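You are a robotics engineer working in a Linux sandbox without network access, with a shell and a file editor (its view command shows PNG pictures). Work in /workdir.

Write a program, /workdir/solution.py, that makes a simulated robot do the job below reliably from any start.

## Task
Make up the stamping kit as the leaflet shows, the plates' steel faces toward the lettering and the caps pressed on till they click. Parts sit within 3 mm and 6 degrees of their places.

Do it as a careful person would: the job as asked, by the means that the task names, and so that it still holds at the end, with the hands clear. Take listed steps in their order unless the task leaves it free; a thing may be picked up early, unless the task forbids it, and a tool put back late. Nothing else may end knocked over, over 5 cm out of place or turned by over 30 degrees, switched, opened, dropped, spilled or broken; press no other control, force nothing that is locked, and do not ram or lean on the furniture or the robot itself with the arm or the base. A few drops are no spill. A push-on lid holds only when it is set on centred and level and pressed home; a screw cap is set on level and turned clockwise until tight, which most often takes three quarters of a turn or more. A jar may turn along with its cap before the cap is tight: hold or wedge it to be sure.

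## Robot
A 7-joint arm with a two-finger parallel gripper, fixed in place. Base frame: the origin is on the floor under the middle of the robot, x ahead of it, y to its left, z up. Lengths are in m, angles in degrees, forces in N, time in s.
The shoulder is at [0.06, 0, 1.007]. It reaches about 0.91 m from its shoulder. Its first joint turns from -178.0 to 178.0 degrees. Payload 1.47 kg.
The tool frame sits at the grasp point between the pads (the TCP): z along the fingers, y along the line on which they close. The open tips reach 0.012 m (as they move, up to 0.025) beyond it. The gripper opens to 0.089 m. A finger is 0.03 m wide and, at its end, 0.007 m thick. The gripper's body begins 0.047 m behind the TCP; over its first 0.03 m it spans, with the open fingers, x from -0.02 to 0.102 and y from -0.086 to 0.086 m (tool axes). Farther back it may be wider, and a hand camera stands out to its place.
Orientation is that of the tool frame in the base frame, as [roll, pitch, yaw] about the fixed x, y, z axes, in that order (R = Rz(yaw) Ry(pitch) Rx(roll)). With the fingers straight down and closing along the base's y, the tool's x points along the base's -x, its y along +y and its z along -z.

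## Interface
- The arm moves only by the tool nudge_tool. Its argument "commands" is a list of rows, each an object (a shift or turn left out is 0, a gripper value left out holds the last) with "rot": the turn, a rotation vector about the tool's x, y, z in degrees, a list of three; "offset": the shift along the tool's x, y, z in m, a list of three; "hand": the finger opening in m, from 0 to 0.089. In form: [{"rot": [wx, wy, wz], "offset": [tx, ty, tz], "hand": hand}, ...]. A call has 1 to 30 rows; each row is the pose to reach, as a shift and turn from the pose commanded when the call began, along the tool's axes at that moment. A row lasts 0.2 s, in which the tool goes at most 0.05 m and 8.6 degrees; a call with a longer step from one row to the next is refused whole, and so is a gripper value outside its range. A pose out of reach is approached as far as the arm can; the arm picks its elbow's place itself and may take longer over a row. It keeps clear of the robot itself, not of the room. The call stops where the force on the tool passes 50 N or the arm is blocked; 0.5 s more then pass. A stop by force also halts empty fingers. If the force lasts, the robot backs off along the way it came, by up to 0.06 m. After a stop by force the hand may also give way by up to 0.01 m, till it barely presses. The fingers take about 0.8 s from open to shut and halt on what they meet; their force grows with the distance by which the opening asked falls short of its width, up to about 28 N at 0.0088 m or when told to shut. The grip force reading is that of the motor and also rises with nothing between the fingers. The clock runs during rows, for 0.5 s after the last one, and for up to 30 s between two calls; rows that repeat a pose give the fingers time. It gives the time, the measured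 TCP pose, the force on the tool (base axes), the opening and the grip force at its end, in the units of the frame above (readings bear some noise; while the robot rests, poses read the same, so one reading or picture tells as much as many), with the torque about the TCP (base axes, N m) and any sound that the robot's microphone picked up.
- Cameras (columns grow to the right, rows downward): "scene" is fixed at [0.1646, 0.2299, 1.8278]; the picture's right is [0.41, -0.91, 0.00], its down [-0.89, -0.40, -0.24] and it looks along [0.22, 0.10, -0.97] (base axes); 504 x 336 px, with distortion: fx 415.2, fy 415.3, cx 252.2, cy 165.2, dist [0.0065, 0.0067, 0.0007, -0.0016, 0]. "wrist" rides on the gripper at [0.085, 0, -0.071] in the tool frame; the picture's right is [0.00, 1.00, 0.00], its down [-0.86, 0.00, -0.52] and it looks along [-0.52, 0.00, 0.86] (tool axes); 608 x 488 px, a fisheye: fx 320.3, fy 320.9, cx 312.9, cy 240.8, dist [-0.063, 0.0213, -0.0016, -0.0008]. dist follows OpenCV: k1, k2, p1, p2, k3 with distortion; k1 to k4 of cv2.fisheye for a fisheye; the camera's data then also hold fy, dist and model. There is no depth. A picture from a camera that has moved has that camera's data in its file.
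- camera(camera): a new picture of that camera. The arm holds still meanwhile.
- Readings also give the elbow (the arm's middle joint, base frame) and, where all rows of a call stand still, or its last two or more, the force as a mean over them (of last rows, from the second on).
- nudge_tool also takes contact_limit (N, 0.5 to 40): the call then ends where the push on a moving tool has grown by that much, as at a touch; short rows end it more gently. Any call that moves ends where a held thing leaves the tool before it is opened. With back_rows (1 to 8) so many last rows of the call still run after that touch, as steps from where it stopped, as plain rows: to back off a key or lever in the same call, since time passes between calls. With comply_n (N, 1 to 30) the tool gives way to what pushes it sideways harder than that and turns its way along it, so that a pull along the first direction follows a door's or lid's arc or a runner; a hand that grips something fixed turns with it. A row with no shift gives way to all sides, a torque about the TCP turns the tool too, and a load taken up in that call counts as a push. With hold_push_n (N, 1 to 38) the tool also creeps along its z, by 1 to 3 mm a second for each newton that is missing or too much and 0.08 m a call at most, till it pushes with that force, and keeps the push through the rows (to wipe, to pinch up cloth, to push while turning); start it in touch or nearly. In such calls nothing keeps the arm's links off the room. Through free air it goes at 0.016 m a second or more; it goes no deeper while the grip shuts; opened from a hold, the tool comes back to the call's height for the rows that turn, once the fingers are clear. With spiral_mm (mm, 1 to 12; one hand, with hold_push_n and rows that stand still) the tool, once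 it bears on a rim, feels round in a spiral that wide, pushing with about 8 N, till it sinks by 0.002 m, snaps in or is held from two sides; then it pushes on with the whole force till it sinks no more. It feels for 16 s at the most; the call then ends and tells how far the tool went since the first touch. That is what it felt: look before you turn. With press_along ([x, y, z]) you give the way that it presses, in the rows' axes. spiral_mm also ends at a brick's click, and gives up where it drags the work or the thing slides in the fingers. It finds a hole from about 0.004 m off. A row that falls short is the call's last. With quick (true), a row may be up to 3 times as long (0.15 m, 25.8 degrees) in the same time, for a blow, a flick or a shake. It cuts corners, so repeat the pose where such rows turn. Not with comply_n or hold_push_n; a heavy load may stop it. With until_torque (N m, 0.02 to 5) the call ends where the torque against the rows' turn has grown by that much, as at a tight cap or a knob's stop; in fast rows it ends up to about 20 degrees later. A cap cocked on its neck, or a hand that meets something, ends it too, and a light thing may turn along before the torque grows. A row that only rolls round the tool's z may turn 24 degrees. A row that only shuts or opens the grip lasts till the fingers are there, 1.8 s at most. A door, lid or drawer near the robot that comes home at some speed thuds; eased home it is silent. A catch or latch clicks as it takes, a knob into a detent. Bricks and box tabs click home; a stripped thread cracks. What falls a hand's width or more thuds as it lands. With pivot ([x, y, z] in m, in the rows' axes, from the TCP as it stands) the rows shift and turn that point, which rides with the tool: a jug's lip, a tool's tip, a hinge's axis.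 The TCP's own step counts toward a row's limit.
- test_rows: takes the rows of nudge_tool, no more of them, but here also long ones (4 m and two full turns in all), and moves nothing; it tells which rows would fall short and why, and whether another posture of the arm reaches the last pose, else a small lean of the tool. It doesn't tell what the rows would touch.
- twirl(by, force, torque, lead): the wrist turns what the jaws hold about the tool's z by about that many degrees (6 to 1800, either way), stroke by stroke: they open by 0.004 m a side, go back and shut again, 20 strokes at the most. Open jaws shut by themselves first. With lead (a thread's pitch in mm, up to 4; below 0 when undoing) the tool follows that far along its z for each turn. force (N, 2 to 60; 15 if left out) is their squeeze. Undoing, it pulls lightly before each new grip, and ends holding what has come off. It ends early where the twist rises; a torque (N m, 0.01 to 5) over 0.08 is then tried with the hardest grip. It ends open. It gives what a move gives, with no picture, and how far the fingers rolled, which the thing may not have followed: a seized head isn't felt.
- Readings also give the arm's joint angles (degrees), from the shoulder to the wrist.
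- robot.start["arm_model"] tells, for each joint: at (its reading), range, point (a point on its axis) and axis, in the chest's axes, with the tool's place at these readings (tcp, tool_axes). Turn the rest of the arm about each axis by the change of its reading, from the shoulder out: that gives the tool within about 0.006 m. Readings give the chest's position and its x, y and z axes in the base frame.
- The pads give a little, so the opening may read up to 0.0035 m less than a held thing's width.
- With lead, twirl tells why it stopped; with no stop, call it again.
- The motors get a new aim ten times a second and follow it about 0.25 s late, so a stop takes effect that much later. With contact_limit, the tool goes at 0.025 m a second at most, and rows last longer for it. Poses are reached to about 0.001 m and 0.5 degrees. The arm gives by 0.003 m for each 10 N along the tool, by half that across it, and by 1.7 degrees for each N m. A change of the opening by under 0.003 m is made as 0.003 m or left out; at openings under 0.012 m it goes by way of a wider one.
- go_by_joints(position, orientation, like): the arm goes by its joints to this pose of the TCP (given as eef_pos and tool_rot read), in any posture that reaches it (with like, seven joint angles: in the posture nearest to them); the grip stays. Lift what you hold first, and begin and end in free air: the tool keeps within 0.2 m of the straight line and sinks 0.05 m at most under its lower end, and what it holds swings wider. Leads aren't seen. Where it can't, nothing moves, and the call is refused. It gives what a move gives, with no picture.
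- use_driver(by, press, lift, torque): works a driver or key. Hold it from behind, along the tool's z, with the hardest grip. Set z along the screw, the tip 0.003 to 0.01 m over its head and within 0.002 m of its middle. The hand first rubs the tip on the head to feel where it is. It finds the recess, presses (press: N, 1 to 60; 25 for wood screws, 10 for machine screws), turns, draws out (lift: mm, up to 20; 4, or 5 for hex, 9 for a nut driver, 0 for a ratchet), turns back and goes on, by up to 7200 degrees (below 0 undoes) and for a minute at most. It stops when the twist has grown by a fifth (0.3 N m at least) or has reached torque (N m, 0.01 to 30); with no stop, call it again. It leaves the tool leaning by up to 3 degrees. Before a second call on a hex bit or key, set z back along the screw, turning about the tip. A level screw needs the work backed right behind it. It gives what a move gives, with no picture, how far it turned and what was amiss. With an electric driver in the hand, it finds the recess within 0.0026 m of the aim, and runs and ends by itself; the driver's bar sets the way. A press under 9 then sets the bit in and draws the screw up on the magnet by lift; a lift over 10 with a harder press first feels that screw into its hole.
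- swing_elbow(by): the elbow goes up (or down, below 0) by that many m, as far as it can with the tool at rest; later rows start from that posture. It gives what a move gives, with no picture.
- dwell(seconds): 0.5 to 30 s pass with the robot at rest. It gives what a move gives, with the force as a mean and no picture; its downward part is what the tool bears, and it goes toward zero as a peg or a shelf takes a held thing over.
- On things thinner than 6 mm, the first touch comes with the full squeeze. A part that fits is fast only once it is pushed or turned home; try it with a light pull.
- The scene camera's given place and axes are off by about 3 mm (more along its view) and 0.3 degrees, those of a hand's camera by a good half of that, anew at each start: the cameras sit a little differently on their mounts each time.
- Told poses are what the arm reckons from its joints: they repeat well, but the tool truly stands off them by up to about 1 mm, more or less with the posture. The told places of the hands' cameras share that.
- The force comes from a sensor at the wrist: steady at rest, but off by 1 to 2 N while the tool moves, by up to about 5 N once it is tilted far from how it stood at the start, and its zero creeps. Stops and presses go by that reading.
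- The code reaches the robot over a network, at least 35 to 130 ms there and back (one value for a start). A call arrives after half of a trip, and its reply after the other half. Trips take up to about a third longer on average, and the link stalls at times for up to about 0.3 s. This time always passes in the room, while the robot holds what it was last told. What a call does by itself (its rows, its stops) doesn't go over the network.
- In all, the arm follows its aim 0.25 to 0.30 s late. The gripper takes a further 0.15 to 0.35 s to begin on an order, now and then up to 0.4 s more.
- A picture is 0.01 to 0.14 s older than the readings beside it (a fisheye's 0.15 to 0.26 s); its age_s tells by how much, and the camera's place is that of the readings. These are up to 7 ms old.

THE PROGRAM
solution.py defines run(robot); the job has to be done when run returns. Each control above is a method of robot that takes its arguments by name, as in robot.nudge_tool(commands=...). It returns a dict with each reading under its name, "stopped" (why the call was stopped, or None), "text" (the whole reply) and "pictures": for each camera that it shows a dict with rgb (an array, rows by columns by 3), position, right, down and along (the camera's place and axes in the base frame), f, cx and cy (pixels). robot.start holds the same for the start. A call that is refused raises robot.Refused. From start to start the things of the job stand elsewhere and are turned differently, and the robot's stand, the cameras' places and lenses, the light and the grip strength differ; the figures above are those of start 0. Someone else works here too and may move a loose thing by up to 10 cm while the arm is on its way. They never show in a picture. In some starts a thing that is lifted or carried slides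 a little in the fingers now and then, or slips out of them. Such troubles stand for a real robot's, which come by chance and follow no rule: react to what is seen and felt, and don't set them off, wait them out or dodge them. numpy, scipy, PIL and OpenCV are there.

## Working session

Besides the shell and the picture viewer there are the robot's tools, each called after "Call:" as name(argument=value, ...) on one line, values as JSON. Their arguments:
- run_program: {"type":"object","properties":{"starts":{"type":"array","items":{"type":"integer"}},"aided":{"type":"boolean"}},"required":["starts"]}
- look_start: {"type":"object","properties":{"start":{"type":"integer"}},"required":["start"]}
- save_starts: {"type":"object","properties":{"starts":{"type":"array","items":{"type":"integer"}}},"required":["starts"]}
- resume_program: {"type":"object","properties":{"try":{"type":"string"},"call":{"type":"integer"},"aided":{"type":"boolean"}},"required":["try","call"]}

Start 0 reads:
time_s: 0.0
eef_pos: [0.3978, -0.0247, 1.0613]
tool_rot: [180.0, -0.1, 179.9]
ft_force: [0.0, 0.0, 0.0]
ft_torque: [0.0, 0.0, 0.0]
finger_gap: 0.089
finger_force: 0.0
joint angles: [71.8, -52.8, -48.1, 124.3, -36.5, 95.8, -146.2]
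elbow: [0.0309, -0.2139, 1.2118]
chest position: [0.0, 0.0, 1.0069]
chest axes: [[1.0, 0.0, 0.0], [0.0, 1.0, 0.0], [0.0, 0.0, 1.0]]
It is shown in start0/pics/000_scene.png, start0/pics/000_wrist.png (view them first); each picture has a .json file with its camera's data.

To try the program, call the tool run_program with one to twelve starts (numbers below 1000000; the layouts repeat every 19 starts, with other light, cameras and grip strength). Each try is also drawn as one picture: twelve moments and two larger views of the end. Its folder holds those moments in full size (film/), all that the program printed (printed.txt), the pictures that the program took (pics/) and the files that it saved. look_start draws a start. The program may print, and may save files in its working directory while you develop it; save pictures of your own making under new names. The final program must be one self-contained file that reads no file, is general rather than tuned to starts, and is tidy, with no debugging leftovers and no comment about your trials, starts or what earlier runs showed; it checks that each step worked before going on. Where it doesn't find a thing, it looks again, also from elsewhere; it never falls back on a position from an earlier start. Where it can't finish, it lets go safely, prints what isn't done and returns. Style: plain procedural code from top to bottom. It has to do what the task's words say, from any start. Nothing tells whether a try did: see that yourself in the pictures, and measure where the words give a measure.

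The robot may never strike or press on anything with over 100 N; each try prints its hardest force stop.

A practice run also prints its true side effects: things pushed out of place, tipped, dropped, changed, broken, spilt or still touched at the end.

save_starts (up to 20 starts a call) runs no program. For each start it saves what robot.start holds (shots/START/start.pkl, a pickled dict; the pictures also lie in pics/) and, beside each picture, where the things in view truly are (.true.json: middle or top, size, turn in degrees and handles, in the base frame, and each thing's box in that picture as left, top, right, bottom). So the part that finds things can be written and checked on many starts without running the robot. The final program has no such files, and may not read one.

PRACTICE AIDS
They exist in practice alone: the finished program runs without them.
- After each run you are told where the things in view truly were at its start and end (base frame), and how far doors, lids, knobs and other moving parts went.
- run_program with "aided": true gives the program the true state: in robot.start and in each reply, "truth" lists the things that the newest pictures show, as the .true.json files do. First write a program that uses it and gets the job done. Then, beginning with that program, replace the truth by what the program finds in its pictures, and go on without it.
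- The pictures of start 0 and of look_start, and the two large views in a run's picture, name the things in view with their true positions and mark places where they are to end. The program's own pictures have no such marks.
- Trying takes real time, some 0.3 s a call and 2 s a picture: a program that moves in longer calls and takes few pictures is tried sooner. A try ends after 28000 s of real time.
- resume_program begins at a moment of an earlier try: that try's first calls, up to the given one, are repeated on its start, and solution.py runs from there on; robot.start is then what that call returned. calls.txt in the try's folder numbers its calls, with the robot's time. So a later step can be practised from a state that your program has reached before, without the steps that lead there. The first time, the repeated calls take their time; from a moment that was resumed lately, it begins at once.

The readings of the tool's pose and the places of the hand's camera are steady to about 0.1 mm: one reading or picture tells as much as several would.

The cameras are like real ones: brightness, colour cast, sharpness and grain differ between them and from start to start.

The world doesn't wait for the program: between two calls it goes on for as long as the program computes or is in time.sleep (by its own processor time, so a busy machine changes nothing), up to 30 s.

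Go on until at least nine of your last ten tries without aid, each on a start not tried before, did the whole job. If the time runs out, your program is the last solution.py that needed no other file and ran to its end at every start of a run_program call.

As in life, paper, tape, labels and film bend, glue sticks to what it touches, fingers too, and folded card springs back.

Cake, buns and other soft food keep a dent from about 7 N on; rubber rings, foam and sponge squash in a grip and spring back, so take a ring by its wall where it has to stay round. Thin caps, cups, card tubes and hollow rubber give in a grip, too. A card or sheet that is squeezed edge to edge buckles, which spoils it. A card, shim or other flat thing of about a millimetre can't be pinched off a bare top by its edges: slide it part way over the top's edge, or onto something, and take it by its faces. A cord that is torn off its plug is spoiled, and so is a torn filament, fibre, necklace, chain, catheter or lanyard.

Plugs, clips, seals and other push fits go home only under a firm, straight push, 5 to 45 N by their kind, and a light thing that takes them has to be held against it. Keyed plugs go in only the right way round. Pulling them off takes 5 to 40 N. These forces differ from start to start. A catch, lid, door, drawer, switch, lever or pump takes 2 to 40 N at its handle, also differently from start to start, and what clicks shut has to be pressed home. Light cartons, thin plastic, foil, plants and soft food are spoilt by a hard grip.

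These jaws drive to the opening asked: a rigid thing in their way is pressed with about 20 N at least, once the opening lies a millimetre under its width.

```bash
cd /workdir; ls -laR . | head -50; cat start0/pics/*.json
```

```text
.:
total 16
drwxr-xr-x  4 agent agent 4096 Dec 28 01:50 .
drwxr-xr-x 22 root  root  4096 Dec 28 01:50 ..
drwxr-xr-x  2 agent agent 4096 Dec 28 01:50 pics
drwxr-xr-x  3 agent agent 4096 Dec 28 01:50 start0

./pics:
total 8
drwxr-xr-x 2 agent agent 4096 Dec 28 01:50 .
drwxr-xr-x 4 agent agent 4096 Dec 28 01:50 ..

./start0:
total 12
drwxr-xr-x 3 agent agent 4096 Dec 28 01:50 .
drwxr-xr-x 4 agent agent 4096 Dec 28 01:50 ..
drwxr-xr-x 2 agent agent 4096 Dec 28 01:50 pics

./start0/pics:
total 688
drwxr-xr-x 2 agent agent   4096 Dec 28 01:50 .
drwxr-xr-x 3 agent agent   4096 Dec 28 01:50 ..
-rw-r--r-- 1 agent agent    274 Jan  1  1970 000_scene.json
-rw-r--r-- 1 agent agent 260440 Jan  1  1970 000_scene.png
-rw-r--r-- 1 agent agent    273 Jan  1  1970 000_wrist.json
-rw-r--r-- 1 agent agent 422312 Jan  1  1970 000_wrist.png
{"position": [0.1646, 0.2299, 1.8278], "right": [0.408, -0.913, 0.0], "down": [-0.8865, -0.3961, -0.2393], "along": [0.2185, 0.0976, -0.9709], "f": 415.2, "cx": 252.2, "cy": 165.2, "fy": 415.3, "dist": [0.0065, 0.0067, 0.0007, -0.0016, 0], "model": "radial", "age_s": 0.039}{"position": [0.3128, -0.0248, 1.1312], "right": [0.0025, 1.0, -0.0003], "down": [0.8571, -0.0019, 0.515], "along": [0.515, -0.0015, -0.8571], "f": 320.3, "cx": 312.9, "cy": 240.8, "fy": 320.9, "dist": [-0.063, 0.0213, -0.0016, -0.0008], "model": "fisheye", "age_s": 0.187}
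```

View /workdir/start0/pics/000_scene.png

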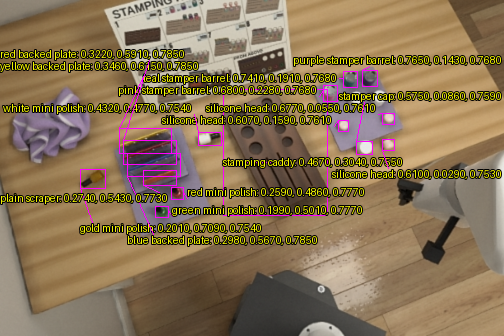

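View /workdir/start0/pics/000_wrist.png

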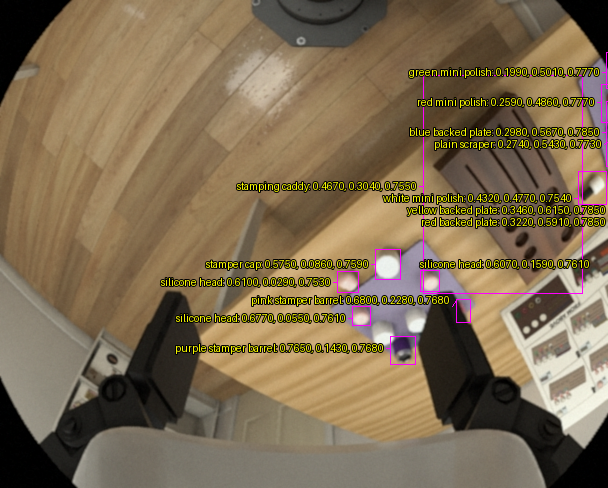

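Call:
save_starts(starts=[0,1,2,3,4,5,6,7,8,9,10,11,12,13,14,15,16,17,18])

```text
shots/0: start.pkl, pics/000_scene.true.json, pics/000_wrist.true.json
shots/1: start.pkl, pics/000_scene.true.json, pics/000_wrist.true.json
shots/2: start.pkl, pics/000_scene.true.json, pics/000_wrist.true.json
shots/3: start.pkl, pics/000_scene.true.json, pics/000_wrist.true.json
shots/4: start.pkl, pics/000_scene.true.json, pics/000_wrist.true.json
shots/5: start.pkl, pics/000_scene.true.json, pics/000_wrist.true.json
shots/6: start.pkl, pics/000_scene.true.json, pics/000_wrist.true.json
shots/7: start.pkl, pics/000_scene.true.json, pics/000_wrist.true.json
shots/8: start.pkl, pics/000_scene.true.json, pics/000_wrist.true.json
shots/9: start.pkl, pics/000_scene.true.json, pics/000_wrist.true.json
shots/10: start.pkl, pics/000_scene.true.json, pics/000_wrist.true.json
shots/11: start.pkl, pics/000_scene.true.json, pics/000_wrist.true.json
shots/12: start.pkl, pics/000_scene.true.json, pics/000_wrist.true.json
shots/13: start.pkl, pics/000_scene.true.json, pics/000_wrist.true.json
shots/14: start.pkl, pics/000_scene.true.json, pics/000_wrist.true.json
shots/15: start.pkl, pics/000_scene.true.json, pics/000_wrist.true.json
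shots/16: start.pkl, pics/000_scene.true.json, pics/000_wrist.true.json
shots/17: start.pkl, pics/000_scene.true.json, pics/000_wrist.true.json
shots/18: start.pkl, pics/000_scene.true.json, pics/000_wrist.true.json
```

```bash
cd /workdir; ls -R shots | head -30; nproc; free -g; python3 -c "import cv2, numpy, scipy; print(cv2.__version__, numpy.__version__, scipy.__version__)"; python3 --version; pip list 2>/dev/null
```

```text
shots:
0
1
10
11
12
13
14
15
16
17
18
2
3
4
5
6
7
8
9

shots/0:
pics
start.pkl

shots/0/pics:
000_scene.json
000_scene.png
000_scene.true.json
000_wrist.json
2
               total        used        free      shared  buff/cache   available
Mem:               3           0           3           0           0           3
Swap:              0           0           0
4.12.0 2.3.5 1.16.1
Python 3.13.15
```

```bash
cd /workdir; cat shots/0/pics/000_scene.true.json; echo; python3 -c "
import pickle
s=pickle.load(open('shots/0/start.pkl','rb'))
for k,v in s.items():
    if k=='pictures':
        for c,p in v.items(): print(c,{a:(b.shape if a=='rgb' else b) for a,b in p.items()})
    else: print(k,':',v)
"; python3 -c "
import cv2
im=cv2.imread('shots/0/pics/000_scene.png'); cv2.imwrite('/tmp/a.png',cv2.resize(im,None,fx=3,fy=3,interpolation=cv2.INTER_CUBIC))
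im=cv2.imread('shots/0/pics/000_wrist.png'); cv2.imwrite('/tmp/b.png',cv2.resize(im,None,fx=2,fy=2,interpolation=cv2.INTER_CUBIC))"; python3 -c "import torch" ; python3 -c "import matplotlib"; python3 -c "import sklearn"; which gcc g++ cc
```

```text
{"time_s": 0.0, "things": [{"name": "stamping caddy", "centre": [0.467, 0.304, 0.755], "size": [0.304, 0.16, 0.03], "yaw": 50.0, "tilt": 0, "foot_top_z": [0.74, 0.77], "box": [223, 89, 327, 215]}, {"name": "teal stamper barrel", "centre": [0.741, 0.191, 0.768], "size": [0.034, 0.034, 0.04], "yaw": -139.0, "tilt": 0, "foot_top_z": [0.748, 0.788], "box": [343, 71, 357, 87]}, {"name": "silicone head", "centre": [0.607, 0.159, 0.761], "size": [0.027, 0.027, 0.025], "yaw": -131.0, "tilt": 0, "foot_top_z": [0.748, 0.773], "box": [338, 120, 348, 131]}, {"name": "purple stamper barrel", "centre": [0.765, 0.143, 0.768], "size": [0.034, 0.034, 0.04], "yaw": -45.0, "tilt": 0, "foot_top_z": [0.748, 0.788], "box": [362, 70, 377, 86]}, {"name": "silicone head", "centre": [0.61, 0.029, 0.753], "size": [0.027, 0.027, 0.025], "yaw": -41.0, "tilt": 90, "foot_top_z": [0.736, 0.77], "box": [382, 139, 394, 150]}, {"name": "pink stamper barrel", "centre": [0.68, 0.228, 0.768], "size": [0.034, 0.034, 0.04], "yaw": -45.0, "tilt": 0, "foot_top_z": [0.748, 0.788], "box": [323, 85, 337, 101]}, {"name": "silicone head", "centre": [0.677, 0.055, 0.761], "size": [0.027, 0.027, 0.025], "yaw": -45.0, "tilt": 0, "foot_top_z": [0.748, 0.773], "box": [382, 113, 394, 124]}, {"name": "white mini polish", "centre": [0.432, 0.477, 0.754], "size": [0.027, 0.027, 0.058], "yaw": -140.0, "tilt": 90, "foot_top_z": [0.735, 0.772], "box": [198, 132, 221, 145]}, {"name": "gold mini polish", "centre": [0.201, 0.709, 0.754], "size": [0.027, 0.027, 0.058], "yaw": 59.0, "tilt":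 90, "foot_top_z": [0.734, 0.773], "box": [80, 169, 105, 188]}, {"name": "red mini polish", "centre": [0.259, 0.486, 0.777], "size": [0.027, 0.027, 0.058], "yaw": -20.0, "tilt": 0, "foot_top_z": [0.748, 0.806], "box": [171, 187, 183, 199]}, {"name": "green mini polish", "centre": [0.199, 0.501, 0.777], "size": [0.027, 0.027, 0.058], "yaw": -45.0, "tilt": 0, "foot_top_z": [0.748, 0.806], "box": [155, 206, 168, 217]}, {"name": "blue backed plate", "centre": [0.298, 0.567, 0.785], "size": [0.125, 0.003, 0.074], "yaw": -45.0, "tilt": 0, "foot_top_z": [0.748, 0.822], "box": [127, 153, 180, 176]}, {"name": "yellow backed plate", "centre": [0.346, 0.615, 0.785], "size": [0.125, 0.003, 0.074], "yaw": -45.0, "tilt": 0, "foot_top_z": [0.748, 0.822], "box": [119, 128, 171, 153]}, {"name": "red backed plate", "centre": [0.322, 0.591, 0.785], "size": [0.125, 0.003, 0.074], "yaw": -45.0, "tilt": 0, "foot_top_z": [0.748, 0.822], "box": [123, 140, 176, 164]}, {"name": "plain scraper", "centre": [0.274, 0.543, 0.773], "size": [0.08, 0.002, 0.05], "yaw": -45.0, "tilt": 0, "foot_top_z": [0.748, 0.798], "box": [143, 170, 176, 185]}, {"name": "stamper cap", "centre": [0.575, 0.086, 0.759], "size": [0.036, 0.036, 0.028], "yaw": 32.0, "tilt": 18, "foot_top_z": [0.739, 0.779], "box": [356, 141, 372, 154]}]}
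stopped : None
text : time_s: 0.0
eef_pos: [0.3978, -0.0247, 1.0613]
tool_rot: [180.0, -0.1, 179.9]
ft_force: [0.0, 0.0, 0.0]
ft_torque: [0.0, 0.0, 0.0]
finger_gap: 0.089
finger_force: 0.0
joint angles: [71.8, -52.8, -48.1, 124.3, -36.5, 95.8, -146.2]
elbow: [0.0309, -0.2139, 1.2118]
chest position: [0.0, 0.0, 1.0069]
chest axes: [[1.0, 0.0, 0.0], [0.0, 1.0, 0.0], [0.0, 0.0, 1.0]]
time_s : 0.0
eef_pos : [0.3978, -0.0247, 1.0613]
tool_rot : [180.0, -0.1, 179.9]
ft_force : [0.0, 0.0, 0.0]
ft_torque : [0.0, 0.0, 0.0]
finger_gap : 0.089
finger_force : 0.0
joint angles : [71.8, -52.8, -48.1, 124.3, -36.5, 95.8, -146.2]
elbow : [0.0309, -0.2139, 1.2118]
chest position : [0.0, 0.0, 1.0069]
chest axes : [[1.0, 0.0, 0.0], [0.0, 1.0, 0.0], [0.0, 0.0, 1.0]]
scene {'position': array([0.1646, 0.2299, 1.8278]), 'right': array([ 0.408, -0.913,  0.   ]), 'down': array([-0.8865, -0.3961, -0.2393]), 'along': array([ 0.2185,  0.0976, -0.9709]), 'f': 415.2, 'cx': 252.2, 'cy': 165.2, 'fy': 415.3, 'dist': array([ 0.0065,  0.0067,  0.0007, -0.0016,  0.    ]), 'model': 'radial', 'age_s': 0.039, 'rgb': (336, 504, 3)}
wrist {'position': array([ 0.3128, -0.0248,  1.1312]), 'right': array([ 2.5e-03,  1.0e+00, -3.0e-04]), 'down': array([ 0.8571, -0.0019,  0.515 ]), 'along': array([ 0.515 , -0.0015, -0.8571]), 'f': 320.3, 'cx': 312.9, 'cy': 240.8, 'fy': 320.9, 'dist': array([-0.063 ,  0.0213, -0.0016, -0.0008]), 'model': 'fisheye', 'age_s': 0.187, 'rgb': (488, 608, 3)}
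arm_model : {'at': [71.81, -52.84, -48.06, 124.27, -36.52, 95.79, -146.22], 'range': [[-175.0, 175.0], [-116.0, 118.0], [-175.0, 175.0], [-3.0, 181.0], [-175.0, 175.0], [-95.0, 178.0], [-175.0, 175.0]], 'point': [[0.06, 0.0, 0.0], [0.06, 0.0, 0.0], [-0.0129, -0.2218, 0.177], [0.0308, -0.2139, 0.205], [0.3349, -0.0669, 0.3011], [0.3349, -0.0669, 0.3011], [0.398, -0.0247, 0.2041]], 'axis': [[0.0, 0.0, 1.0], [-0.9501, 0.3121, 0.0], [-0.2487, -0.7571, 0.6041], [-0.4947, 0.6355, 0.5928], [0.8282, 0.5515, 0.1], [-0.5543, 0.8323, 0.0009], [-0.0012, 0.0002, -1.0]], 'slides': [False, False, False, False, False, False, False], 'tcp': [0.3979, -0.0247, 0.0543], 'tool_axes': [[-1.0, 0.002, 0.0012], [0.002, 1.0, 0.0002], [-0.0012, 0.0002, -1.0]]}Traceback (most recent call last):
  File "<string>", line 1, in <module>
    import torch
ModuleNotFoundError: No module named 'torch'
Traceback (most recent call last):
  File "<string>", line 1, in <module>
    import matplotlib
ModuleNotFoundError: No module named 'matplotlib'
Traceback (most recent call last):
  File "<string>", line 1, in <module>
    import sklearn
ModuleNotFoundError: No module named 'sklearn'
which: no gcc in (/usr/local/sbin:/usr/local/bin:/usr/sbin:/usr/bin:/sbin:/bin)
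which: no g++ in (/usr/local/sbin:/usr/local/bin:/usr/sbin:/usr/bin:/sbin:/bin)
which: no cc in (/usr/local/sbin:/usr/local/bin:/usr/sbin:/usr/bin:/sbin:/bin)
```

View /tmp/a.png

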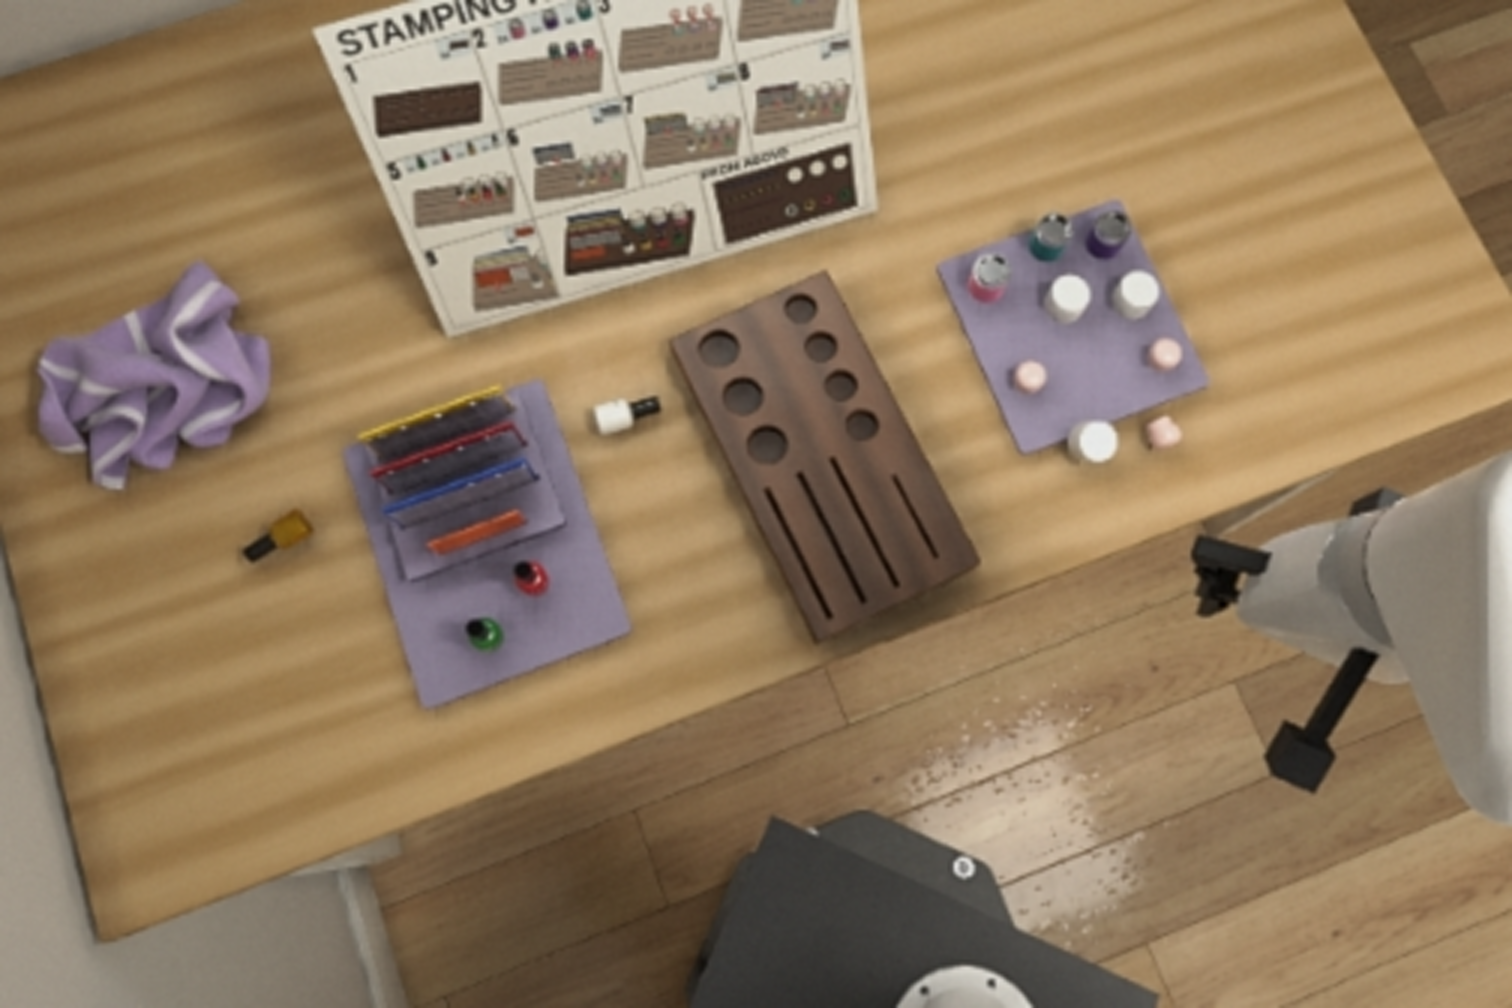

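```bash
cd /workdir; python3 -c "
import cv2, numpy as np
for g in range(5):
    ims=[]
    for s in range(g*4,g*4+4):
        if s>18: ims.append(np.zeros_like(ims[0])); continue
        im=cv2.imread(f'shots/{s}/pics/000_scene.png'); im=cv2.resize(im,(1008,672),interpolation=cv2.INTER_CUBIC)
        cv2.putText(im,str(s),(10,40),0,1.4,(0,0,255),3); ims.append(im)
    cv2.imwrite(f'/tmp/g{g}.png',np.vstack([np.hstack(ims[:2]),np.hstack(ims[2:])]))
"
```

```text
(no output)
```

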